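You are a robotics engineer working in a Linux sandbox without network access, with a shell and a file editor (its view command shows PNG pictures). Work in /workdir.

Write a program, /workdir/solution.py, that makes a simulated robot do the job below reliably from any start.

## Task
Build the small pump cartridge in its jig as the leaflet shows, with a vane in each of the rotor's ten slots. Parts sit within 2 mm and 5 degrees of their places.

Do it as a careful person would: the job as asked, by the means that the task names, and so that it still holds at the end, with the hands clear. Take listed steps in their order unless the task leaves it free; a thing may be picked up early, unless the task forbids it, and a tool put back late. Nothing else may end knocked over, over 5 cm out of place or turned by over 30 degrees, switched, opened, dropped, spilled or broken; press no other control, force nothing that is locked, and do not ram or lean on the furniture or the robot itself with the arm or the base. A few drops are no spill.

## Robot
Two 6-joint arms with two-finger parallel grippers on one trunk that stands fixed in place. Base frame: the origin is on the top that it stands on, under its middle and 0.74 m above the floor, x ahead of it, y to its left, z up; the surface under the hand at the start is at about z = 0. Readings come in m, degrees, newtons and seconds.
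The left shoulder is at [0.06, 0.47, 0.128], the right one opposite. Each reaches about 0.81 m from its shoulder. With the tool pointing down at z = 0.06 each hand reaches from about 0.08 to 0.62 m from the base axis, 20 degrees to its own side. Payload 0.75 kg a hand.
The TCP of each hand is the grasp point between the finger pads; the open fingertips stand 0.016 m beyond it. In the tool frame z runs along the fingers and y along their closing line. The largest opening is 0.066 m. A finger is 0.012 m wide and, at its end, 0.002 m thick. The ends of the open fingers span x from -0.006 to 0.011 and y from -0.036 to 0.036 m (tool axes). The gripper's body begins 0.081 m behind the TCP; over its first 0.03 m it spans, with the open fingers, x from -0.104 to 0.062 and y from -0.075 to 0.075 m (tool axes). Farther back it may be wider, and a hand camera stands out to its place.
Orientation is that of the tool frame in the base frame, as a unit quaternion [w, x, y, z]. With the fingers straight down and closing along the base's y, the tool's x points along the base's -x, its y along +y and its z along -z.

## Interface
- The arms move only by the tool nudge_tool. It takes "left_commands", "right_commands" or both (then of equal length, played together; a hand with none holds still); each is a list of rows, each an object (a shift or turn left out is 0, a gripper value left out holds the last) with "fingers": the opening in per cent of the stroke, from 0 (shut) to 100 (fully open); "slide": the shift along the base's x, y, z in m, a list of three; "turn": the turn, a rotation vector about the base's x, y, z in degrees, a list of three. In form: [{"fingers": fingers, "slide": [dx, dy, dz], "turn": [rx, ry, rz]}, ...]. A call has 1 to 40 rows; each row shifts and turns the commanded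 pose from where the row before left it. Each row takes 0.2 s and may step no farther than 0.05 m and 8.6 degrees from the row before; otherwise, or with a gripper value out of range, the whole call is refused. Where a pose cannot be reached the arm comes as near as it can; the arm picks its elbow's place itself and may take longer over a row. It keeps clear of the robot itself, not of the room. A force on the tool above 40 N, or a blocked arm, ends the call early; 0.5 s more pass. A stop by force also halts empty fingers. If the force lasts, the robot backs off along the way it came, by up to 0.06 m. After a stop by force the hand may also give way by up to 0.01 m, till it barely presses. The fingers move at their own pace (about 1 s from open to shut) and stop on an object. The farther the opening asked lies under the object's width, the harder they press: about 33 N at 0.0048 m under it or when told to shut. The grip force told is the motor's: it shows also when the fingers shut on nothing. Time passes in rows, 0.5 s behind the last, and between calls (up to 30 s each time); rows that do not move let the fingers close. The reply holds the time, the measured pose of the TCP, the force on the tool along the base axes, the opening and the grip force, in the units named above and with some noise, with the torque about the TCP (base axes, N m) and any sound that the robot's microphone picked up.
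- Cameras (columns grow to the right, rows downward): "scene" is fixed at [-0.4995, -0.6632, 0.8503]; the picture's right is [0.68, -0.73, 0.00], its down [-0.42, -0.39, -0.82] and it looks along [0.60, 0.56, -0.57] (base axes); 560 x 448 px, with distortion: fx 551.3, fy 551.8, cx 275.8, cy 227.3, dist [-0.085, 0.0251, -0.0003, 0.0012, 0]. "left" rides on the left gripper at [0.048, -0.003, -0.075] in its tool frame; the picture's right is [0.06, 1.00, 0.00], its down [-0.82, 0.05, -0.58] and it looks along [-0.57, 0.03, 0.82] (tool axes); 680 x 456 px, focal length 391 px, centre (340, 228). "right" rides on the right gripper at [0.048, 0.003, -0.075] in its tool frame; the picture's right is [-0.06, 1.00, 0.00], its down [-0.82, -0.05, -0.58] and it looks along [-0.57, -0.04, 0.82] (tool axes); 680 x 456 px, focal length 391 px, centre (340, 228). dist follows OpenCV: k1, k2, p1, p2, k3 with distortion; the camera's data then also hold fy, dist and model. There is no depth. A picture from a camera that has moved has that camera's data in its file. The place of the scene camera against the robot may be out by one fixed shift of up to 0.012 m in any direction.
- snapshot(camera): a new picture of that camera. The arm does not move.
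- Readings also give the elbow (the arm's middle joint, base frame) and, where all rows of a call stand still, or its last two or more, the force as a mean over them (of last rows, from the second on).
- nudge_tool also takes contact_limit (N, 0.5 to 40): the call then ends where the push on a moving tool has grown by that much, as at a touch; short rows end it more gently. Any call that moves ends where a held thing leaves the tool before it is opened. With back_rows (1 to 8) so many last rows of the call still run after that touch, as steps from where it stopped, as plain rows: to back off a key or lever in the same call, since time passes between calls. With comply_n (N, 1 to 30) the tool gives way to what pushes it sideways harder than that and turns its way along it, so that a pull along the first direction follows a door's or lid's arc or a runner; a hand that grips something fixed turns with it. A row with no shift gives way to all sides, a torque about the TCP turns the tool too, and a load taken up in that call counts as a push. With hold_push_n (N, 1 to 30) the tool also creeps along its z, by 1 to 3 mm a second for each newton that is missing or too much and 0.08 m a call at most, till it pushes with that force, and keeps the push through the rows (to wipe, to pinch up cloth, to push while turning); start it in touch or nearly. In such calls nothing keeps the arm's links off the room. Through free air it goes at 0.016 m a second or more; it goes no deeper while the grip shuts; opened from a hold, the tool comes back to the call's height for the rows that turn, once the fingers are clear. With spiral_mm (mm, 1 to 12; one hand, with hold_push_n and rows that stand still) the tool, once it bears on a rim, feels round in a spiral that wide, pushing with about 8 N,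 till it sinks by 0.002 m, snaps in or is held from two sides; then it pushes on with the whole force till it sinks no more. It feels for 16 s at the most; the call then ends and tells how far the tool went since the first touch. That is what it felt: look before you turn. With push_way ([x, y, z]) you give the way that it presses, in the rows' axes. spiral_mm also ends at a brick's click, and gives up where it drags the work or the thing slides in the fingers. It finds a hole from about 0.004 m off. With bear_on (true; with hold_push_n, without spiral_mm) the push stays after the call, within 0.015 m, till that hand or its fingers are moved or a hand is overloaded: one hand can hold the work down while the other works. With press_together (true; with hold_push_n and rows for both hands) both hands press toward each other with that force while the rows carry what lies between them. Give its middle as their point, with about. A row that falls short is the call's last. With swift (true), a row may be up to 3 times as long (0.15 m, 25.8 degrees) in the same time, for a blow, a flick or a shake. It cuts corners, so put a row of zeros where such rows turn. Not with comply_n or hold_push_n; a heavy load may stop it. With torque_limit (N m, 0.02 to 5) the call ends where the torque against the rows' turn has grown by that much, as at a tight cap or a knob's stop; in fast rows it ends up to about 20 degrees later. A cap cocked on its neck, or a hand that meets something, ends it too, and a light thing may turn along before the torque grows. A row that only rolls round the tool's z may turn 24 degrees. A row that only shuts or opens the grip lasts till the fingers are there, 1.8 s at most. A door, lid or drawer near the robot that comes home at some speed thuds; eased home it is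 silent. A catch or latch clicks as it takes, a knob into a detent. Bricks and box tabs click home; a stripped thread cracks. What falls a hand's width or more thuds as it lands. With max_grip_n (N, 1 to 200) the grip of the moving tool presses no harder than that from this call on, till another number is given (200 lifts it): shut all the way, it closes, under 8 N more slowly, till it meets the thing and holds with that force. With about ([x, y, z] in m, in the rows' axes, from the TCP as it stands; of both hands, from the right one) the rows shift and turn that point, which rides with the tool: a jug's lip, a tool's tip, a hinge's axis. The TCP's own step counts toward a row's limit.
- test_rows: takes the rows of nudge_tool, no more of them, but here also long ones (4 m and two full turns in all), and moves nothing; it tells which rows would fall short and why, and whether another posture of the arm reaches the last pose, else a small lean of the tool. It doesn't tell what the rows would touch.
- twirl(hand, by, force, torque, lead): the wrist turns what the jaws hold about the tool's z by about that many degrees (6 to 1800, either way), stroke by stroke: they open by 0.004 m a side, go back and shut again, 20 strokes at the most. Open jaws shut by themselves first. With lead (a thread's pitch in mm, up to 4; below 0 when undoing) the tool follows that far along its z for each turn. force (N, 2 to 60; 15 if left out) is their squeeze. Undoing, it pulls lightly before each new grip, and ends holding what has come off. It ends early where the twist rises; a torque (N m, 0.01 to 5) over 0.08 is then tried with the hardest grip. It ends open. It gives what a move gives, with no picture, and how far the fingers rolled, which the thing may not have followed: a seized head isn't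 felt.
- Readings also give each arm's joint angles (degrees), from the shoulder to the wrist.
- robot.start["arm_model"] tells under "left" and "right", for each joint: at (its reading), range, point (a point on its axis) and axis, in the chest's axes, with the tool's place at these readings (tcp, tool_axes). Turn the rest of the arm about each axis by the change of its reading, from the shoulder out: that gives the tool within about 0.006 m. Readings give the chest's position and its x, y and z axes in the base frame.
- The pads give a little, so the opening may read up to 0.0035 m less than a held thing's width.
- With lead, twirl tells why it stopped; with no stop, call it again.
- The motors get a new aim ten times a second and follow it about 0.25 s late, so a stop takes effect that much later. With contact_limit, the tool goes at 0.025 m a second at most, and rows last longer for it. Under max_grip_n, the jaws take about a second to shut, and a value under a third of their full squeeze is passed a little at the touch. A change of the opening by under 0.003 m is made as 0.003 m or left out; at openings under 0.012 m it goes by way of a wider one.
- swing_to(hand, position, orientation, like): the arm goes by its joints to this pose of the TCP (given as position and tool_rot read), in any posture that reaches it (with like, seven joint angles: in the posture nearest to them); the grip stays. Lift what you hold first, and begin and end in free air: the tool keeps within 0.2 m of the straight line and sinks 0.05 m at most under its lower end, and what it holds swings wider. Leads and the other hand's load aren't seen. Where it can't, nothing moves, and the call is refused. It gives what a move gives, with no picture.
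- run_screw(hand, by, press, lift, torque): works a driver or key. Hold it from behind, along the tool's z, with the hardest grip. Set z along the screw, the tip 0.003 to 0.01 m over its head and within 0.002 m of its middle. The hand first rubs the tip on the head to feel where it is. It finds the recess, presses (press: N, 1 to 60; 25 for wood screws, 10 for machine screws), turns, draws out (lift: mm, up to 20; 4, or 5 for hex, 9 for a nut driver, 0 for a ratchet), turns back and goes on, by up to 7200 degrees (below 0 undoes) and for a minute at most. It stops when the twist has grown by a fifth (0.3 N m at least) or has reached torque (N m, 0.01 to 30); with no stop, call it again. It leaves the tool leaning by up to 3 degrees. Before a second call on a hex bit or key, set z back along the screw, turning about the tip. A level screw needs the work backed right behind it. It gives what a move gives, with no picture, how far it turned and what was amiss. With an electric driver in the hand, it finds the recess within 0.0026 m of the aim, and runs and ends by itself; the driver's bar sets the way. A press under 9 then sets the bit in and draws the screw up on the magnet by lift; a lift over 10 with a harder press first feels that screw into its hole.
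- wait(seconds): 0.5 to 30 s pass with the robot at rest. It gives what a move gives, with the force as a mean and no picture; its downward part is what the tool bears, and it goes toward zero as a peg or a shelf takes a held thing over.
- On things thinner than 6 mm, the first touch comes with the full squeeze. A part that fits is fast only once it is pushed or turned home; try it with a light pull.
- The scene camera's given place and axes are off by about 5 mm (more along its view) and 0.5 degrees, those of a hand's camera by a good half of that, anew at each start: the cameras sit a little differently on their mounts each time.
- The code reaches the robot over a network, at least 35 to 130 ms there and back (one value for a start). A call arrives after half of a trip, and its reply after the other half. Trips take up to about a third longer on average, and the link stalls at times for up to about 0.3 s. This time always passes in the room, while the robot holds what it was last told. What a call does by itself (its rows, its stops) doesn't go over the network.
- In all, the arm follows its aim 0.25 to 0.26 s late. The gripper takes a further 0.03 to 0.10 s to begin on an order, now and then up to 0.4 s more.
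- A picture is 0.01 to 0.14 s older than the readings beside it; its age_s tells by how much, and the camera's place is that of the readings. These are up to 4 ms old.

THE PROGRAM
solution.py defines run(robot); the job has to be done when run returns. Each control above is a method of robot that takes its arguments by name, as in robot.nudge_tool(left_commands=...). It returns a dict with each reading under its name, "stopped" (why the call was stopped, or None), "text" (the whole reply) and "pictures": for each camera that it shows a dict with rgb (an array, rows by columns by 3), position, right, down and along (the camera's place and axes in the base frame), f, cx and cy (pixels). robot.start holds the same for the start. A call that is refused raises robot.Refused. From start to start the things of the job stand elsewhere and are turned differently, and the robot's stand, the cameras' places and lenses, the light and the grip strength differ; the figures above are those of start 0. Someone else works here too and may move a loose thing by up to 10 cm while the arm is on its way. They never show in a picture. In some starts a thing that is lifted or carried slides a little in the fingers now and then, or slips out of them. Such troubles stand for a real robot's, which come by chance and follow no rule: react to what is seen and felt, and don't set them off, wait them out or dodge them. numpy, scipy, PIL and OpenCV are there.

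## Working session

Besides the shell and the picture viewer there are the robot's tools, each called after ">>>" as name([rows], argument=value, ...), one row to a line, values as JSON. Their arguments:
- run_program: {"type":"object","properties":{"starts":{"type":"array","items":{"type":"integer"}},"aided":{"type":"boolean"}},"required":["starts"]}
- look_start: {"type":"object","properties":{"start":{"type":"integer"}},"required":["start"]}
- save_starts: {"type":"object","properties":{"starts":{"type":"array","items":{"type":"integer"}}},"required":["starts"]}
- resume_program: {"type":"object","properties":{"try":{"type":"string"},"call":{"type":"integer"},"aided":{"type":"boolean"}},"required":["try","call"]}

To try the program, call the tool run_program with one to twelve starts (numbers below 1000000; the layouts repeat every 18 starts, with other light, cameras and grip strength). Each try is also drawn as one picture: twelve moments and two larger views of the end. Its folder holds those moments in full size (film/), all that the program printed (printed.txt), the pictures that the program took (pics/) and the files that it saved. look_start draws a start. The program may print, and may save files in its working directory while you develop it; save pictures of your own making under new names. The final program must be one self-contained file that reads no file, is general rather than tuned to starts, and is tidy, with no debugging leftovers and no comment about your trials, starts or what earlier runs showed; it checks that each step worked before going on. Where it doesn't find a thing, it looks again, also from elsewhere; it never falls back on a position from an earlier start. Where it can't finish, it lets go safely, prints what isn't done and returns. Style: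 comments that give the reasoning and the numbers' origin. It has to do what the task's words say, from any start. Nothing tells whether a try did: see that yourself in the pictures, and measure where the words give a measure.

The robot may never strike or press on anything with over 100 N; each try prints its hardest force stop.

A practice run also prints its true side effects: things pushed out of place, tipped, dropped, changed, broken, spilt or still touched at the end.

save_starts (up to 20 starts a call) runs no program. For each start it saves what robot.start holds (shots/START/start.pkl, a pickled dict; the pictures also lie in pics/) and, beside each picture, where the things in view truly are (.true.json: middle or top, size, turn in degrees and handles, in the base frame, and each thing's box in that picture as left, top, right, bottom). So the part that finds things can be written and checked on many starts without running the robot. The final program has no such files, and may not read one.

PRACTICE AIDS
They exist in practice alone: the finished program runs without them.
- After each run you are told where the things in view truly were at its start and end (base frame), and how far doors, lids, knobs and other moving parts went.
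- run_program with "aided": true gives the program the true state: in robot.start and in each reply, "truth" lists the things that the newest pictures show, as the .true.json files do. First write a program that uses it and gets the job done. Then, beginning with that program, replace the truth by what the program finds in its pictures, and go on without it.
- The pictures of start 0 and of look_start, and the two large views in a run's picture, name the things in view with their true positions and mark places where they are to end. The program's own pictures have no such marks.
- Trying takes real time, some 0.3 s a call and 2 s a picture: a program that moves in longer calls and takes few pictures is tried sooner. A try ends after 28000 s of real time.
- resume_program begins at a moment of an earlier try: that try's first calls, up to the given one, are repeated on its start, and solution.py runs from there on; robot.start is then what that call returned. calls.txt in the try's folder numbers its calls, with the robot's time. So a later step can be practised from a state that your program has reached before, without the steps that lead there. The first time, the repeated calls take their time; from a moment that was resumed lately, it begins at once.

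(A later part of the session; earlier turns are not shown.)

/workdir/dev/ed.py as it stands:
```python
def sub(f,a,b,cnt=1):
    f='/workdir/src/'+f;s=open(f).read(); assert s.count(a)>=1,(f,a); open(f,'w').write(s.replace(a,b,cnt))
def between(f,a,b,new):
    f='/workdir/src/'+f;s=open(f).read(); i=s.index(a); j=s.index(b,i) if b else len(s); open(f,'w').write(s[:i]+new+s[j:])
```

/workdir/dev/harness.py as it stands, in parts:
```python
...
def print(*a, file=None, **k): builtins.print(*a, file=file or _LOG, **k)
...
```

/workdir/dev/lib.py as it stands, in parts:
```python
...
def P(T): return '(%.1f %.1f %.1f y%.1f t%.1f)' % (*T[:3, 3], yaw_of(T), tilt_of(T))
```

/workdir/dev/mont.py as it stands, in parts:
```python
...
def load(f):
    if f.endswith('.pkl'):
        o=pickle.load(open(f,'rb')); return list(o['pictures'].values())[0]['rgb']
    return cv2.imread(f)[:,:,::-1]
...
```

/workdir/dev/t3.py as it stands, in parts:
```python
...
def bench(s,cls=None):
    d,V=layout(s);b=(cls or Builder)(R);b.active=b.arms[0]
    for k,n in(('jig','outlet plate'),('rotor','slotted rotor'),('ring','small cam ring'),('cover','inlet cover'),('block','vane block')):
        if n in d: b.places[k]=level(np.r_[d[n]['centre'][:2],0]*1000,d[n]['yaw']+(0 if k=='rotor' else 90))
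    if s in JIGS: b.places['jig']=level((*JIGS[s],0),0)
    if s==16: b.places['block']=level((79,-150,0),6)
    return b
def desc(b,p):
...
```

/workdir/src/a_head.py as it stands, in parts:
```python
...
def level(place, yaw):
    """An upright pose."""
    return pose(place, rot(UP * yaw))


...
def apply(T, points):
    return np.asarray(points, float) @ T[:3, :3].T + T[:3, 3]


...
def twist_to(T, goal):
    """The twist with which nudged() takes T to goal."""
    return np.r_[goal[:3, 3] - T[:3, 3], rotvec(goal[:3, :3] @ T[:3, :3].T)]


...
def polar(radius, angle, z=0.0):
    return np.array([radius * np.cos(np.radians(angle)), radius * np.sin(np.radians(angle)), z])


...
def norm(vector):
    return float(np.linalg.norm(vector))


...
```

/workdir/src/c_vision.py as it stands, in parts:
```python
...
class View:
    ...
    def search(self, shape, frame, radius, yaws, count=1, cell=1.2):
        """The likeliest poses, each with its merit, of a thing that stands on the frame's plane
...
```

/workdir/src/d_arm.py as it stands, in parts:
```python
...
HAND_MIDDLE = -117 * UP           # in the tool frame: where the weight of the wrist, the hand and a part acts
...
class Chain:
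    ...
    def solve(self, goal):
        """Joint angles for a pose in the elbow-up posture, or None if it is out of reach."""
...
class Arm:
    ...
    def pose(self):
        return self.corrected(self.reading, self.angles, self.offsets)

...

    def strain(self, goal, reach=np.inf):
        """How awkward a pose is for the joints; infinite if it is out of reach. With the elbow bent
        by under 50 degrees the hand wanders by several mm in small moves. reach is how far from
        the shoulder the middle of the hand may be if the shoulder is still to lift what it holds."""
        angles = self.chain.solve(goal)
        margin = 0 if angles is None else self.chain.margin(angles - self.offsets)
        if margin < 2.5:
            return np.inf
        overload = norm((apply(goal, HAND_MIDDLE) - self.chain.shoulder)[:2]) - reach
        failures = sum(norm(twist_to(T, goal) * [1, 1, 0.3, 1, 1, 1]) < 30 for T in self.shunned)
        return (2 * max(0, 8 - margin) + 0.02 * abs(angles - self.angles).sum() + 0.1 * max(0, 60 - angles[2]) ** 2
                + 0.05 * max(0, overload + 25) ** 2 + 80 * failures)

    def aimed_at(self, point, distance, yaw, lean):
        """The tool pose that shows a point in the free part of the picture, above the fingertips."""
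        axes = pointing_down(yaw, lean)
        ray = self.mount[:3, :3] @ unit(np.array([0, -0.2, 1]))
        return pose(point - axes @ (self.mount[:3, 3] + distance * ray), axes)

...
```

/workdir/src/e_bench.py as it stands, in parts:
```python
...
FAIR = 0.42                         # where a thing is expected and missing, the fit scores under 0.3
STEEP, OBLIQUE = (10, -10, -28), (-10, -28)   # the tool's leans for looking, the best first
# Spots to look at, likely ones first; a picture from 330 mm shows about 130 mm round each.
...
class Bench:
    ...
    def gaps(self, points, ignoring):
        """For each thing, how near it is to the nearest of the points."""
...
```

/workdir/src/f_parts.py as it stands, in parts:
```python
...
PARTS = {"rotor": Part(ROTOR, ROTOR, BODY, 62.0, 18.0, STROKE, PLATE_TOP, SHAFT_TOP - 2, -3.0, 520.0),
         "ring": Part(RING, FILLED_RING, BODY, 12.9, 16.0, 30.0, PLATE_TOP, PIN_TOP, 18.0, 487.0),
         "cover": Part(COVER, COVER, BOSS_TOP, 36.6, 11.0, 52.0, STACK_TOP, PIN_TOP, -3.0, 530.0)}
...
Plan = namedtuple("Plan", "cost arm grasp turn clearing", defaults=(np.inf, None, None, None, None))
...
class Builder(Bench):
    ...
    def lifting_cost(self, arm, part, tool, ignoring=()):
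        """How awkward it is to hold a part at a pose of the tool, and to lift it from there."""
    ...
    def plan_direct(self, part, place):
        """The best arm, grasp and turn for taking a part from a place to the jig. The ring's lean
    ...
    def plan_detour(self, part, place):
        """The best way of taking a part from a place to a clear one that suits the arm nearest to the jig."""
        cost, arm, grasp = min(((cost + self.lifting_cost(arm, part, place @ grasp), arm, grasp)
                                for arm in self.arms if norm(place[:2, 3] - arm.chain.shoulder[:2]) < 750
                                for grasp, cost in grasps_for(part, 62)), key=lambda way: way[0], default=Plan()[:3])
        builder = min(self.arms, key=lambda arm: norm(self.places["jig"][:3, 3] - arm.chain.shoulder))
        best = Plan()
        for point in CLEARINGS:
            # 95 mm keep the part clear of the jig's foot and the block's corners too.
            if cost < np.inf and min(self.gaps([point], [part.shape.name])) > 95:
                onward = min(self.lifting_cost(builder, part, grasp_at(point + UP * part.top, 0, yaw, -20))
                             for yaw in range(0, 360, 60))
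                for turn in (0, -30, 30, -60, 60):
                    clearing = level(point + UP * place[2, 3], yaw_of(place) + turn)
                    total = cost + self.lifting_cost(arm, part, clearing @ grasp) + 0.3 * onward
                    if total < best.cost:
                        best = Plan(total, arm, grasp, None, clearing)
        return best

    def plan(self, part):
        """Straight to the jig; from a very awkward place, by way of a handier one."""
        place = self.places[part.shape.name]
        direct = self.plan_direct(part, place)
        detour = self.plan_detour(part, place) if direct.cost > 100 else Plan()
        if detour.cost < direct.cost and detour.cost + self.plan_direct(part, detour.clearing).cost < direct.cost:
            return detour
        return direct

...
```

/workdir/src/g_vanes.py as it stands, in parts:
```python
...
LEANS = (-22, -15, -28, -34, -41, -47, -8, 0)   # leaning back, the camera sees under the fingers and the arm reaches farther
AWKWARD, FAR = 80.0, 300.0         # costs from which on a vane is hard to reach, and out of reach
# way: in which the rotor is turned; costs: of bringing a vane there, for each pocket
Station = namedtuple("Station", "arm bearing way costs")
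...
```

```bash
cd /workdir && cat > dev/e.py <<'E'
from ed import *
between('d_arm.py','    def strain(self','    def aimed_at','''    def strain(self, goal, reach=np.inf):
        """How awkward a pose is for the joints; infinite if it is out of reach. With the elbow bent
        by under 50 degrees the hand wanders by several mm in small moves, and sooner under a load.
        reach is how far out the middle of the hand may be for the shoulder still to lift that load."""
        angles = self.chain.solve(goal)
        margin = 0 if angles is None else self.chain.margin(angles - self.offsets)
        if margin < 2.5:
            return np.inf
        stretch = max(0, (70 if reach < np.inf else 60) - angles[2])
        overload = max(0, norm((apply(goal, HAND_MIDDLE) - self.chain.shoulder)[:2]) - reach + 25)
        failures = sum(norm(twist_to(T, goal) * [1, 1, 0.3, 1, 1, 1]) < 30 for T in self.shunned)
        return (2 * max(0, 8 - margin) + 0.02 * abs(angles - self.angles).sum() + 0.1 * stretch ** 2
                + 0.05 * overload ** 2 + 80 * failures)

''')
sub('f_parts.py','direct.cost > 100','direct.cost > 85')
E
cd dev && python3 e.py && cat > t22.py <<'E'
from t3 import *
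def one(a):
    s,n,k=a;rng=np.random.default_rng(1000*s+k+len(n));b=bench(s);t=time.time()
    for m in PARTS:
        if m==n: break
        del b.places[m]
    for _ in range(50):
        d=polar(rng.uniform(50,100),rng.uniform(0,360));T=pose(d)@b.places[n]@level((0,0,0),rng.uniform(-40,40))
        if min(b.gaps([T[:3,3]],[n]))>70 and T[0,3]<470: break
    b.places[n]=T
    return '%2d %s '%(s,P(T))+desc(b,PARTS[n])+' %.0fs'%(time.time()-t)
from multiprocessing import Pool
import re
L=Pool(2).map(one,[(s,n,k) for s in range(18) for n in PARTS for k in range(4)],1)
print(len(L))
for l in L:
    if 'NONE' in l or 'DETOUR' in l or float(re.search(r' c *(\d+)',l)[1])>70: print(l)
E
timeout 100 python3 t3.py | grep "^ 8\|^1[0256]"; timeout 480 python3 t22.py
```

```text
 8 rotor l c  7 lean  0 el  95  73 | ring l c 11 lean  0 el 141  82 | cover l c 43 lean 18 el 101  88 1.8s
10 rotor r c 11 lean  0 el  72  79 | ring l c 99 lean-32 el 131  70 | cover l c 26 lean 18 el  86  66 9.7s
12 rotor l c 11 lean  0 el 118  97 | ring l c 26 lean-25 el 125  76 | cover l c 26 lean-10 el  68  94 3.6s
15 rotor l c 26 lean-18 el  89  70 | ring l c 11 lean  0 el 117  84 | cover l c 46 lean 18 el 109  88 2.3s
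16 rotor l c 20 lean-18 el  76  72 | ring l c 21 lean-18 el 111  76 | cover l c 16 lean-18 el  88  69 3.7s
216
 0 (25.1 116.1 0.0 y-96.9 t0.0) ring DETOUR l c43 lean-48 to (220.0 280.0 0.0 y-156.9 t0.0) > ring l c 10 lean  0 el 130  84 7s
 0 (458.5 41.6 0.0 y122.6 t0.0) cover l c 96 lean 40 el  82  76 6s
 0 (454.9 -1.9 0.0 y134.1 t0.0) cover r c118 lean-48 el  86  96 6s
 0 (456.1 41.7 0.0 y97.5 t0.0) cover l c 94 lean 40 el  80  96 6s
 2 (-22.4 186.7 0.0 y116.4 t0.0) rotor DETOUR l c71 lean-48 to (140.0 240.0 0.0 y176.4 t0.0) > rotor l c 12 lean  0 el 125  97 5s
 2 (-24.2 144.1 0.0 y76.2 t0.0) rotor DETOUR l c81 lean55 to (140.0 280.0 0.0 y46.2 t0.0) > rotor l c 10 lean  0 el 131  97 5s
 2 (-24.4 187.8 0.0 y69.3 t0.0) rotor l c 85 lean-48 el 130  96 5s
 4 (443.8 -152.9 0.0 y-155.6 t0.0) rotor r c 74 lean 18 el  79  74 2s
 4 (442.5 -137.1 0.0 y-108.6 t0.0) rotor r c 73 lean 18 el  79  75 1s
 5 (-20.2 186.0 0.0 y-166.4 t0.0) rotor l c 85 lean-48 el 139  97 1s
 5 (-48.1 228.2 0.0 y-147.5 t0.0) rotor DETOUR l c97 lean62 to (140.0 320.0 0.0 y-147.5 t0.0) > rotor l c 11 lean  0 el 136  97 4s
 6 (460.5 116.6 0.0 y-106.7 t0.0) cover l c 76 lean 18 el  68  92 1s
 6 (451.2 249.3 0.0 y-64.9 t0.0) cover l c 74 lean 18 el  96  84 1s
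 6 (464.5 240.5 0.0 y-86.1 t0.0) cover l c 82 lean 18 el  91  90 1s
 7 (433.4 29.1 0.0 y-109.5 t0.0) cover l c 71 lean 40 el  80  70 2s
 8 (455.6 266.4 0.0 y-39.2 t0.0) cover l c 77 lean 18 el  96  80 1s
 8 (449.6 192.7 0.0 y-41.6 t0.0) cover l c 71 lean 18 el  86  80 1s
 9 (452.8 162.2 0.0 y94.8 t0.0) rotor l c 71 lean 18 el  79 106 1s
10 (35.5 230.1 0.0 y6.8 t0.0) ring l c 99 lean-32 el 144  70 6s
10 (36.4 196.4 0.0 y48.1 t0.0) ring l c 76 lean-32 el 113  91 2s
10 (-18.3 168.1 0.0 y-12.2 t0.0) ring DETOUR l c276 lean-48 to (180.0 120.0 0.0 y17.8 t0.0) > ring l c 42 lean-32 el 128  86 15s
11 (465.5 220.3 0.0 y-111.2 t0.0) cover l c 82 lean 18 el  89  83 1s
11 (441.0 50.1 0.0 y-124.1 t0.0) cover l c 74 lean 32 el  76  72 2s
12 (455.7 57.6 0.0 y18.9 t0.0) cover l c 87 lean 40 el  80 127 6s
13 (453.4 249.9 0.0 y-19.0 t0.0) cover l c 74 lean-10 el  90  70 1s
13 (459.4 231.9 0.0 y-58.5 t0.0) cover l c 78 lean 18 el  91  84 1s
14 (-13.1 181.3 0.0 y-122.1 t0.0) cover l c 75 lean 48 el 122 133 2s
15 (452.4 245.1 0.0 y-106.7 t0.0) cover l c 72 lean 18 el  95  92 1s
```

```bash
cd /workdir && cat > dev/e.py <<'E'
from ed import *
sub('f_parts.py','''        detour = self.plan_detour(part, place) if direct.cost > 85 else Plan()
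        if detour.cost < direct.cost and detour.cost + self.plan_direct(part, detour.clearing).cost < direct.cost:
            return detour
        return direct
''','''        detour = self.plan_detour(part, place) if direct.cost > AWKWARD else Plan()
        if detour.arm and max(detour.cost, self.plan_direct(part, detour.clearing).cost) < direct.cost - 15:
            return detour
        return direct
''')
sub('f_parts.py','''                    total = cost + self.lifting_cost(arm, part, clearing @ grasp) + 0.3 * onward
''','''                    total = cost + (self.lifting_cost(arm, part, clearing @ grasp) + onward) / 5
''')
sub('g_vanes.py','''AWKWARD, FAR = 80.0, 300.0         # costs from which on a vane is hard to reach, and out of reach
''','')
sub('e_bench.py','''STEEP, OBLIQUE''','''AWKWARD, FAR = 80.0, 300.0          # costs from which on a thing is hard to reach, and out of reach
STEEP, OBLIQUE''')
E
cd dev && python3 e.py && python3 - <<'E'
from t3 import *
for d in([0,0],[-15,-5],[-20,0],[10,10]):
    b=bench(10);del b.places['rotor'];b.places['ring']=pose([*d,0])@b.places['ring'];p=PARTS['ring']
    print(P(b.places['ring']),b.plan_direct(p,b.places['ring']).cost,b.plan_detour(p,b.places['ring']).cost,desc(b,p))
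E
timeout 500 python3 t5.py "[0]"
```

```text
(65.0 143.0 0.0 y10.0 t0.0) 99.1185146101691 170.58209300124852 ring l c 99 lean-32 el 131  70
(50.0 138.0 0.0 y10.0 t0.0) 179.26336059035523 174.50229752422052 ring l c179 lean-32 el 127  59
(45.0 143.0 0.0 y10.0 t0.0) 182.4425848868379 175.00644264903863 ring l c182 lean-32 el 128  59
(75.0 153.0 0.0 y10.0 t0.0) 86.37206472724077 167.4978128606282 ring l c 86 lean-32 el 133  70
RELAY right 9 46.40384878471486 0 0 5 0
RELAY right 5 36.462629162886074 0 0 7 0
RELAY right 0 37.936160073775696 0 0 8 0
RELAY right 0 31.748625324692146 0 0 7 0
RELAY right 5 33.010055301368375 0 0 2 0
RELAY right 9 44.677428691103884 0 0 5 0
0 [0. 0.] [r -90 -1] 6:23/-8 5:23/-8 0:25/-8 7:27/-8 9:29/-15 8:30/-15 4:30/-22 3:30/-15 2:30/-15 1:28/-22/-90/0 13s
1 [0. 0.] [r -90 1] 6:28/-22 5:29/-22 7:30/-22 8:34/-22 1:34/-34 0:34/-34 2:35/-34 9:41/-22 3:43/-34 4:56/-28/-90/0 10s
2 [0. 0.] [l -90 -1] 8:22/-22 9:22/-22 7:22/-22 4:24/-15 3:24/-15 2:24/-8 6:33/-22 1:38/-15 Rr0 >7 Rr5 >2 [l -90 -1] 7:22/-22 2:25/-8/-90/0 26s
3 [0. 0.] [l 90 1] 5:29/-22 6:29/-22 7:30/-22 8:30/-22 9:31/-22 0:35/-34 1:36/-34 2:36/-34 3:37/-34 4:39/-34/90/0 11s
4 [0. 0.] [r -90 -1] 7:23/-15 6:24/-22 5:24/-22 8:24/-8 0:24/-22 1:24/-15 9:25/0 2:25/-8 3:26/0 4:30/-22/-90/0 11s
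5 [0. 0.] [r -110 1] 5:45/-34/-90/16 1:38/-34 2:38/-34 0:38/-34 6:38/-34 3:38/-34 7:44/-34 4:47/-34 8:61/-28 Rr9 >5 [r -110 1] 5:34/-28/-110/0 23s
6 [0. 0.] [r -90 1] 9:28/-22 4:28/-22 8:28/-22 3:28/-22 7:29/-22 2:29/-22 6:29/-22 1:29/-22 5:30/-22 0:32/-28/-90/0 10s
7 [0. 0.] [r -100 1] 7:44/-47/-90/26 2:38/-47 6:38/-47 8:39/-41 1:39/-47 3:39/-41 5:39/-47 0:39/-47 4:49/-41 9:78/-41/-100/0 13s
8 [0. 0.] [r -90 1] 9:28/-22 4:28/-22 8:28/-22 3:29/-22 7:29/-22 2:29/-22 6:29/-22 1:29/-22 5:30/-22 0:29/-22/-90/0 9s
9 [0. 0.] [r -110 1] 5:43/-34/-90/16 2:38/-34 1:38/-34 6:38/-34 0:38/-34 3:38/-34 7:41/-34 4:43/-34 8:58/-28 Rr9 >5 [r -110 1] 5:34/-28/-110/0 24s
10 [0. 0.] [r -90 1] 9:30/-22 4:30/-22 8:30/-22 3:31/-22 7:31/-22 2:31/-22 6:31/-22 5:32/-22 1:32/-22 0:32/-22/-90/0 10s
11 [0. 0.] [l -90 -1] 9:25/-8 7:26/0 8:26/0 3:28/-22 4:28/0 2:30/-15 6:44/-8 1:48/0 Rr5 >7 Rr0 >8 [l -90 -1] 7:26/0 8:27/-8/-90/0 23s
12 [0. 0.] [r -100 1] 4:44/-47/-90/26 8:38/-47 3:38/-47 9:38/-47 7:38/-47 2:38/-47 6:39/-47 1:39/-47 5:39/-47 0:31/-28/-100/0 14s
13 [0. 0.] [r -90 -1] 7:23/-8 9:23/-8 6:23/-8 8:23/-8 5:23/-8 4:23/-8 3:23/-8 2:23/-8 1:24/-8 0:24/-15/-90/0 11s
14 [0. 0.] [r -90 1] 9:29/-22 4:29/-22 8:30/-22 7:30/-22 3:30/-22 6:30/-22 2:30/-22 1:30/-22 5:30/-22 0:32/-34/-90/0 12s
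15 [0. 0.] [r -90 1] 9:21/-22 8:21/-22 7:21/-22 1:21/-22 2:22/-22 0:22/-22 3:22/-22 4:22/-22 6:23/-22 5:28/-22/-90/0 11s
16 [0. 0.] [r -90 1] 6:35/-22 5:36/-22 7:36/-28 8:37/-34 0:37/-28 1:37/-34 2:38/-41 3:40/-41 4:47/-41 9:64/-28/-90/0 11s
17 [0. 0.] [r -90 -1] 6:23/-8 5:23/-8 7:23/-8 0:24/-8 8:27/-8 1:28/-8 9:29/-15 4:30/-15 3:30/-15 2:28/-22/-90/0 13s
```

```bash
cd /workdir && wc -l src/*.py && cat src/a_head.py && cat src/f_parts.py
```

```text
  132 src/a_head.py
  205 src/b_shapes.py
  210 src/c_vision.py
  305 src/d_arm.py
  145 src/e_bench.py
  376 src/f_parts.py
  311 src/g_vanes.py
  192 src/h_strays.py
   23 src/i_run.py
 1899 total
"""Builds the small pump cartridge: rotor, cam ring, ten vanes, inlet cover.

Lengths are in mm and angles in degrees; poses are 4x4 matrices in the base frame.
"""
import copy
from collections import namedtuple
from contextlib import contextmanager
from itertools import product, starmap

import cv2
import numpy as np
from scipy.optimize import least_squares
from scipy.spatial.transform import Rotation

UP = np.array([0.0, 0.0, 1.0])


class Trouble(Exception):
    """A step that could not be done."""


class Slip(Trouble):
    """What a hand held has left it."""


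class Halt(Trouble):
    """A move was ended by force. The command then falls back to where the arm is, and a loaded arm sags."""


@contextmanager
def tolerating(subject):
    """Tells what went wrong and goes on, so that the caller can try again."""
    try:
        yield
    except Trouble as trouble:
        print(f"{subject}: {trouble}.")


# ---------------------------------------------------------------- poses

def rot(vector):
    """Rotation matrix of a rotation vector in degrees."""
    return cv2.Rodrigues(np.radians(np.asarray(vector, float)))[0]


def rotvec(matrix):
    return Rotation.from_matrix(matrix[:3, :3]).as_rotvec(degrees=True)


def pose(place=(0, 0, 0), axes=None):
    T = np.eye(4)
    T[:3, 3] = place
    if axes is not None:
        T[:3, :3] = axes
    return T


def level(place, yaw):
    """An upright pose."""
    return pose(place, rot(UP * yaw))


def inv(T):
    return pose(-T[:3, :3].T @ T[:3, 3], T[:3, :3].T)


def apply(T, points):
    return np.asarray(points, float) @ T[:3, :3].T + T[:3, 3]


def nudged(T, twist):
    """T shifted by twist[:3] and turned about its own origin by twist[3:], along the outer axes."""
    return pose(T[:3, 3] + twist[:3], rot(twist[3:]) @ T[:3, :3])


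def twist_to(T, goal):
    """The twist with which nudged() takes T to goal."""
    return np.r_[goal[:3, 3] - T[:3, 3], rotvec(goal[:3, :3] @ T[:3, :3].T)]


def raised(T, height):
    return pose(T[:3, 3] + UP * height, T[:3, :3])


def at_height(T, height):
    return raised(T, height - T[2, 3])


def backed(T, height):
    """A tool pose drawn back along the fingers till it is that much higher. However the tool
    leans, what lay between them then stays in its camera's picture."""
    return T @ pose(UP * height / T[2, 2])


def upright(T):
    return level(T[:3, 3], yaw_of(T))


def yaw_of(T):
    return np.degrees(np.arctan2(T[1, 0] - T[0, 1], T[0, 0] + T[1, 1]))


def tilt_of(T):
    return np.degrees(np.arccos(np.clip(T[2, 2], -1, 1)))


def wrap(angle, period=360.0):
    return (angle + period / 2) % period - period / 2


def polar(radius, angle, z=0.0):
    return np.array([radius * np.cos(np.radians(angle)), radius * np.sin(np.radians(angle)), z])


def bearing(vector):
    return np.degrees(np.arctan2(vector[1], vector[0]))


def norm(vector):
    return float(np.linalg.norm(vector))


def unit(vectors):
    return vectors / np.maximum(np.linalg.norm(vectors, axis=-1, keepdims=True), 1e-9)


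def pointing_down(yaw, lean=0.0):
    """Tool axes with the fingers down. The camera then looks along the bearing yaw;
    a positive lean swings the fingertips back under it, so that it looks more steeply."""
    return rot(UP * yaw) @ rot([0, 180 + lean, 0])




# ---------------------------------------------------------------- putting one thing into another

PUSH = 7.0      # how far the command goes below a rim; the arm presses with about 1 N for each mm
ENTERED = 6.3   # this far below the rim, a part is in: the cover sinks by 9 mm on both pins, by 4.5 mm on one
HOVER = 35.0    # height of the fingertips above a thing for the last look before it is gripped
IN_HAND = [2, 2, 2, 3, 3, 3]
# The pins' chamfers catch a hole from 1.2 mm off, so spots 1.5 mm apart leave no gap.
SPOTS = [np.zeros(2)] + [polar(1.5, angle)[:2] for angle in range(0, 360, 60)]


def grasp_at(point, depth, yaw, lean):
    """The tool pose that has the pads reach depth below a point on a thing's top."""
    axes = pointing_down(yaw, lean)
    return pose(point - UP * depth / 2 - axes @ (FINGERTIP - UP * depth / 2), axes)


def reach_for(arm, goal, back, tolerance):
    """Brings the open fingers down on both sides of a thing, from the shift back."""
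    arm.come_down(pose(back) @ goal, 0.9)
    arm.come_down(goal, tolerance, tries=4)
    print('at grasp', twist_to(goal, arm.pose))  #D
    if arm.pose[2, 3] > goal[2, 3] + 3:
        arm.shunned.append(goal)
        raise Trouble("the fingers do not get down beside it")


def see_held(view, shape, held):
    """A held thing's pose in the tool frame. It may have slid along the pads or turned between them,
    and in a weak grip the ring pries them apart and droops."""
    side = np.sign(held[1, 3])
    best = Sighting(None, 0.0, 0)
    for droop, down, turn in product((0, 7) if shape is RING else (0,), (0, 4, 8), (0, 8, -8, 16, -16)):
        slid = raised(view.tool @ pose(axes=rot([side * droop, turn, 0])) @ held, -down)
        best = max(best, view.fit(shape, slid, IN_HAND, reaches=WIDE), key=lambda s: s.score)
        if best.score > GOOD:
            break
    if best.score < FAIR:
        raise Trouble("it does not sit in the fingers as it should")
    print('held', twist_to(np.eye(4), inv(view.tool @ held) @ best.pose))  #D
    return inv(view.tool) @ best.pose


def touch_down(arm, goal):
    """Lines up just above the pose at which a held thing meets its hole, and pushes lightly past it."""
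    arm.come_down(raised(goal, 3), 0.6)
    print('  entry', twist_to(goal, arm.pose))  #D
    arm.creep(twist_to(arm.pose, raised(goal, -PUSH)), step=1.5)


def feel_in(arm, rim, held):
    """Lowers a held part to the pose rim, where it meets the pins or the shaft. Each move scatters
    by about 0.6 mm, so where it stays on them it is slid round under a light push. Returns whether
    it went in."""
    touch_down(arm, rim @ inv(held))
    command = -PUSH
    for spot in np.repeat(SPOTS, 3, axis=0):
        miss = apply(rim, (*spot, 0)) - (arm.pose @ held)[:3, 3]
        print('  feel', spot, twist_to(np.eye(4), inv(rim) @ arm.pose @ held), arm.force)  #D
        if miss[2] > ENTERED:
            return True
        way = np.r_[miss[:2] * min(1.0, 1.5 / norm(miss[:2])), 0, 0, 0, 0] * (norm(miss[:2]) > 0.35)
        way += arm.slack(way)
        way[2] = min(0.0, -miss[2] - PUSH - command)
        command += way[2]
        count = int(max(norm(way[:2]) / 0.6, -way[2] / 1.5)) + 1
        arm.play([way / count] * count)
    return (arm.pose @ held)[2, 3] < rim[2, 3] - ENTERED


def sink(arm, height, push=2 * PUSH, command=np.inf):
    """Lets the tool down to a height, or until it bears on something with about push newtons, and
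    returns how far it stays above. A slight rocking keeps a close fit from wedging."""
    command = min(command, arm.pose[2, 3])
    for attempt in range(8):
        left = arm.pose[2, 3] - height
        print('  sink', round(left, 1), round(command - height, 1), PT(arm.pose), arm.force)  #D
        way = min(left, push, command - arm.pose[2, 3] + push)
        if left < 1 or way < 1:
            break
        count = int(way / 1.5) + 1
        rocking = [np.r_[0, 0, 0, polar(0.6 * (attempt > 1), 90 * row)] for row in range(4 * (count // 4))]
        rocking += [np.zeros(6)] * (count % 4)
        arm.play([np.r_[-UP * way / count, 0, 0, 0] + rock for rock in rocking])
        command -= way
    return arm.pose[2, 3] - height


# ---------------------------------------------------------------- rotor, ring and cover

# built: how it looks in its place; top, width: of what is gripped; depth: how far the fingertips
# reach below that top; opening: of the fingers before; seat: the height of its underside when built
# in; entry: the height at which it first meets the jig; release: how far above its seat it is let
# go (the finger in the ring's bore cannot pass the rotor; the others are pressed down lightly);
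# reach: how far out an arm can lift it
Part = namedtuple("Part", "shape built top width depth opening seat entry release reach")
PARTS = {"rotor": Part(ROTOR, ROTOR, BODY, 62.0, 18.0, STROKE, PLATE_TOP, SHAFT_TOP - 2, -3.0, 520.0),
         "ring": Part(RING, FILLED_RING, BODY, 12.9, 16.0, 30.0, PLATE_TOP, PIN_TOP, 18.0, 487.0),
         "cover": Part(COVER, COVER, BOSS_TOP, 36.6, 11.0, 52.0, STACK_TOP, PIN_TOP, -3.0, 530.0)}
# turn: of the part on the plate; clearing: where it is set down instead, to be taken anew from there
Plan = namedtuple("Plan", "cost arm grasp turn clearing", defaults=(np.inf, None, None, None, None))
CLEARINGS = [np.array([x, y, 0.0]) for x, y in product(range(140, 341, 40), range(-320, 321, 40))]


def grasps_for(part, steepest):
    """Ways to hold a part, in its own frame. Rotor and boss are held across; the ring is too wide
    for that and is held by its wall. The tool may lean about the line along which it closes."""
    leans = [0] + [sign * lean for lean in (10, 18, 25, 32, 40, 48, 55, 62) if lean <= steepest for sign in (1, -1)]
    for lean, yaw in product(leans, range(0, 360, 15)):
        if part.shape is not RING:
            yield grasp_at(UP * part.top, part.depth, yaw, lean), 0.5 * abs(lean)
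            continue
        for side in (-90, 90):
            way = polar(1, yaw + side)
            wall = (RING_RADIUS + cam_radius(yaw + side)) / 2
            yield grasp_at(UP * part.top + way * wall, part.depth, yaw, lean), 0.5 * abs(lean) + 6 * abs(way[0])


class Builder(Bench):
    """Puts the large parts on the plate."""

    def __init__(self, robot):
        super().__init__(robot)
        self.built = {}     # name: the part's shape and its pose on the plate

    def stack(self, without=()):
        """The plate with what is built on it."""
        return combined([(PLATE, np.eye(4))] + [body for name, body in self.built.items() if name not in without])

    def ready(self, arm):
        self.use(arm)
        if arm.jig is None:
            self.calibrate(arm, self.stack() if self.built else JIG)

    def see_jig(self, view, others=(), loaded=False):
        """Renews the jig's place from a view, if that shows it well. The rotor may have turned, so
        it is left out as soon as the ring gives enough edges. Past a large part too little of the
        jig shows to tell its distance, so its height and tilt are then taken as known."""
        shape, jig = self.stack(["rotor"] if "ring" in self.built else []), upright(self.active.jig)
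        slack = [3, 3, 0.15, 0.15, 0.15, 0.7] if loaded else [5, 5, 4, 0.7, 0.7, 1.5]
        if len(view.outline(shape, jig, others)[0]) < 60:
            return False
        sighting = view.fit(shape, jig, slack, others, WIDE)
        if sighting.score < GOOD:
            sighting = max(sighting, view.find(shape, jig, 20, slack, 7, others, count=3), key=lambda s: s.score)
        if sighting.score < FAIR or sighting.seen < 50:
            return False
        self.places["jig"] = sighting.pose
        if not loaded:
            self.active.jig = sighting.pose
        return True

    def lifting_cost(self, arm, part, tool, ignoring=()):
        """How awkward it is to hold a part at a pose of the tool, and to lift it from there."""
        ignoring = [part.shape.name, *ignoring]
        cost = self.cost(arm, tool, part.opening, ignoring)
        if cost < np.inf:
            cost += arm.strain(at_height(tool, TRAVEL_HEIGHT), part.reach)
            cost += self.crowding(backed(tool, part.depth + HOVER), part.opening, ignoring) / 2
        return cost

    def plan_direct(self, part, place):
        """The best arm, grasp and turn for taking a part from a place to the jig. The ring's lean
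        stays small enough for the camera to see its top while it is held."""
        best, jig = Plan(), self.places["jig"]
        for arm in self.arms:
            if norm(place[:2, 3] - arm.chain.shoulder[:2]) > 700:
                continue
            for grasp, cost in grasps_for(part, 32 if part.shape is RING else 48):
                cost += (arm is not self.active) * 5
                if cost < best.cost:
                    cost += self.lifting_cost(arm, part, place @ grasp)
                for turn in np.arange(90 if part.shape is ROTOR else 0, 450, part.shape.period):
                    if cost >= best.cost:
                        break
                    goal = jig @ level(UP * part.seat, turn) @ grasp
                    if part.shape is ROTOR and abs((inv(jig) @ goal)[0, 1]) > 0.6:
                        continue    # the fingers would come down on the pins
                    total = cost + self.lifting_cost(arm, part, goal, ["jig"])
                    if total < best.cost:
                        best = Plan(total, arm, grasp, turn)
        return best

    def plan_detour(self, part, place):
        """The best way of taking a part from a place to a clear one that suits the arm nearest to the jig."""
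        cost, arm, grasp = min(((cost + self.lifting_cost(arm, part, place @ grasp), arm, grasp)
                                for arm in self.arms if norm(place[:2, 3] - arm.chain.shoulder[:2]) < 750
                                for grasp, cost in grasps_for(part, 62)), key=lambda way: way[0], default=Plan()[:3])
        builder = min(self.arms, key=lambda arm: norm(self.places["jig"][:3, 3] - arm.chain.shoulder))
        best = Plan()
        for point in CLEARINGS:
            # 95 mm keep the part clear of the jig's foot and the block's corners too.
            if cost < np.inf and min(self.gaps([point], [part.shape.name])) > 95:
                onward = min(self.lifting_cost(builder, part, grasp_at(point + UP * part.top, 0, yaw, -20))
                             for yaw in range(0, 360, 60))
                for turn in (0, -30, 30, -60, 60):
                    clearing = level(point + UP * place[2, 3], yaw_of(place) + turn)
                    total = cost + (self.lifting_cost(arm, part, clearing @ grasp) + onward) / 5
                    if total < best.cost:
                        best = Plan(total, arm, grasp, None, clearing)
        return best

    def plan(self, part):
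        """Straight to the jig; from a very awkward place, by way of a handier one."""
        place = self.places[part.shape.name]
        direct = self.plan_direct(part, place)
        detour = self.plan_detour(part, place) if direct.cost > AWKWARD else Plan()
        if detour.arm and max(detour.cost, self.plan_direct(part, detour.clearing).cost) < direct.cost - 15:
            return detour
        return direct

    def take(self, part):
        """Finds a part and grips it. Returns the plan and the part's pose in the tool frame."""
        shape = part.shape
        arm = self.plan(part).arm or self.active
        self.ready(arm)
        self.locate(arm, shape, [(self.stack(), self.places["jig"])])
        plan = self.plan(part)
        arm = plan.arm
        if arm is None:
            raise Trouble("it is out of reach")
        self.ready(arm)
        print('PLAN', shape.name, plan.cost, arm.side, plan.turn, None if plan.clearing is None else P(plan.clearing), 'lean', np.degrees(np.arcsin(-plan.grasp[2, 0])))  #D
        view = arm.look_from(backed(self.places[shape.name] @ plan.grasp, part.depth + HOVER), part.opening)
        sighting = view.find(shape, self.places[shape.name], 15, ROUGH, 5, [(self.stack(), self.places["jig"])])
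        if sighting.score < FAIR:
            raise Trouble("it is no longer where it was")
        reach_for(arm, sighting.pose @ plan.grasp, sighting.pose[:3, 2] * (part.depth + 5), 1.5)
        arm.take_hold(part.width)
        return plan, inv(arm.pose) @ sighting.pose

    def put(self, part, plan, held):
        """Carries the held part to the jig and lowers it to its seat."""
        arm, shape = plan.arm, part.shape

        def seat(height):
            return self.places["jig"] @ level(UP * height, plan.turn)

        def blindness(T):
            """The part hides the jig from right above it, so the jig is first seen from beside."""
            seen = view.foreseen(T).outline(self.stack(), self.places["jig"], [(shape, T @ held)])[0]
            return (self.cost(arm, T, ignoring=[shape.name]) + arm.strain(T, part.reach) - min(len(seen), 200) / 2
                    + 0.5 * norm(((T @ held) - seat(0))[:2, 3]))

        def look():
            nonlocal held
            view = arm.look()
            held = see_held(view, shape, held)
            return self.see_jig(view, [(shape, view.tool @ held)], loaded=True)
        view = arm.look()
        asides = sorted((nudged(seat(PIN_TOP + 25) @ inv(held), np.r_[polar(far, angle), 0, 0, 0])
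                         for far in (45, 70, 100) for angle in range(0, 360, 30)), key=blindness)
        arm.lift(45)
        for aside in asides[:5]:
            try:
                arm.travel(aside)
                seen = look()
                arm.go(seat(PIN_TOP + 22) @ inv(held), speed=15)
                arm.come_down(seat(part.entry + 10) @ inv(held), 1.5, tries=2)
                if (look() or seen) and feel_in(arm, seat(part.entry), held):
                    if sink(arm, (seat(part.seat + part.release) @ inv(held))[2, 3]) < 5:
                        return
            except Halt:
                arm.play([])
            arm.lift(PIN_TOP + 20 - (arm.pose @ held)[2, 3])
        raise Trouble("it does not go in")

    def press(self, arm, point, height):
        """Pushes down with the shut fingertips from above a point until they are at a height."""
        goal = min((grasp_at(point, 0, yaw, lean) for lean in (0, -20) for yaw in range(0, 360, 30)),
                   key=lambda T: self.cost(arm, T, 0, ["jig"]))
        arm.travel(raised(goal, 25), opening=0.0)
        arm.come_down(raised(goal, 4), 1.0)
        sink(arm, goal[2, 3] + height - point[2])
        arm.lift(45)

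    def sits(self, part):
        """Looks whether a part sits in its place. One that hangs on the way there is pressed down."""
        arm, name, presses = self.active, part.shape.name, 0
        self.ready(arm)
        for view in self.views_of(arm, apply(arm.jig, UP * STACK_TOP), (170, 190, 170, 210)):
            jig = upright(arm.jig)
            sighting = best_of(part.built, [
                view.find(part.built, jig @ pose(UP * height), 8, [3, 3, 5, 2, 2, 10],
                          18 if part.shape is ROTOR else 7, [(self.stack(), jig)])
                for height in np.arange(part.seat, part.entry + 1, 7)])
            if sighting.score < FAIR:
                continue
            found = inv(jig) @ sighting.pose
            print('SEATED', name, P(found), sighting.score)  #D
            if found[2, 3] < part.seat + 3 and tilt_of(found) < 4:
                self.built[name] = part.built, level(UP * part.seat, yaw_of(found) if part.shape is ROTOR else 0)
                self.see_jig(view)
                return True
            if presses == 2 or found[2, 3] > part.entry - 4:
                break
            radius = {"rotor": 16, "ring": 40, "cover": 14}[name]
            point = max(apply(sighting.pose, [[0, y, part.top] for y in (-radius, radius)]), key=lambda p: p[2])
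            self.press(arm, point, jig[2, 3] + part.seat + part.top - 3)
            presses += 1
        return False

    def set_down(self, arm, goal, push=2 * PUSH):
        """Sets a held thing down at a pose of the tool, or failing that where the hand is."""
        try:
            arm.travel(raised(goal, 30))
            arm.come_down(raised(goal, 15), 0.6)
        finally:
            while arm.pose[2, 3] > goal[2, 3] + 30 and sink(arm, arm.pose[2, 3] - 25) < 10:
                pass
            sink(arm, goal[2, 3] - 2, push)

    def attempt(self, part):
        """One go at bringing a part to the jig. Its place is noted wherever it leaves the hand."""
        plan, held = self.take(part)
        arm, source = plan.arm, plan.arm.pose
        try:
            if plan.clearing is None:
                self.put(part, plan, held)
            else:
                arm.lift(45)
                self.set_down(arm, plan.clearing @ plan.grasp)
        except Trouble:
            if arm.holding:
                arm.shunned.append(source)
                self.set_down(arm, source)
            raise
        finally:
            self.places[part.shape.name] = at_height(upright(arm.pose @ held), 0)

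    def build_in(self, name):
        """Goes on until the part is seen in its place; even one that has slipped may have got there."""
        for _ in range(8):
            with tolerating(f"The {name}"):
                self.attempt(PARTS[name])
            with tolerating(f"The {name}"):
                self.active.let_go(45)
                if norm((self.places[name] - self.places["jig"])[:2, 3]) < 30 and self.sits(PARTS[name]):
                    del self.places[name]
                    return
        raise Trouble(f"the {name} could not be built in")

    def turn_stack(self, arm, turn):
        """Turns the plate with all that is on it, by the cover's boss."""
        cover = PARTS["cover"]
        grasps = [(pose(UP * cover.seat) @ grasp, cost) for grasp, cost in grasps_for(cover, 48)]
        grasp = min(grasps, key=lambda pair: pair[1] + self.cost(arm, arm.jig @ pair[0], cover.opening, ["jig"]))[0]
        self.see_jig(arm.look_from(backed(arm.jig @ grasp, cover.depth + HOVER), cover.opening))
        reach_for(arm, arm.jig @ grasp, UP * (cover.depth + 5), 1.0)
        arm.take_hold(cover.width)
        plate, goal = inv(arm.pose) @ arm.jig, arm.jig @ level((0, 0, 0), turn)
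        for _ in range(5):
            arm.creep(twist_to(arm.pose, goal @ inv(plate)) * [1, 1, 0, 0, 0, 1], step=1.5)
            print('turned', twist_to(goal, arm.pose @ plate), arm.force)  #D
            if abs(yaw_of(inv(goal) @ arm.pose @ plate)) < 0.5:
                break
        arm.jig = self.places["jig"] = goal

    def square_up(self):
        """The plate turns freely in its jig, and a part that goes onto the pins may take it round
        by some degrees. From 2 degrees on it is turned back."""
        arm = self.active
        for view in self.views_of(arm, apply(arm.jig, UP * PLATE_TOP), (200, 220) * 4):
            if not self.see_jig(view):
                continue
            foot = view.find(FOOT, arm.jig, 3, [1, 1, 1, 0.3, 0.3, 10], 25, [(self.stack(), arm.jig)])
            if foot.score > FAIR and foot.seen >= 30:
                turn = yaw_of(inv(arm.jig) @ foot.pose)
                print('SQUARE', round(turn, 1))  #D
                if abs(turn) < 2:
                    return
                with tolerating("The plate"):
                    self.turn_stack(arm, turn)
                arm.let_go(45)
        raise Trouble("the plate is not seen to stand square in its jig")
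```

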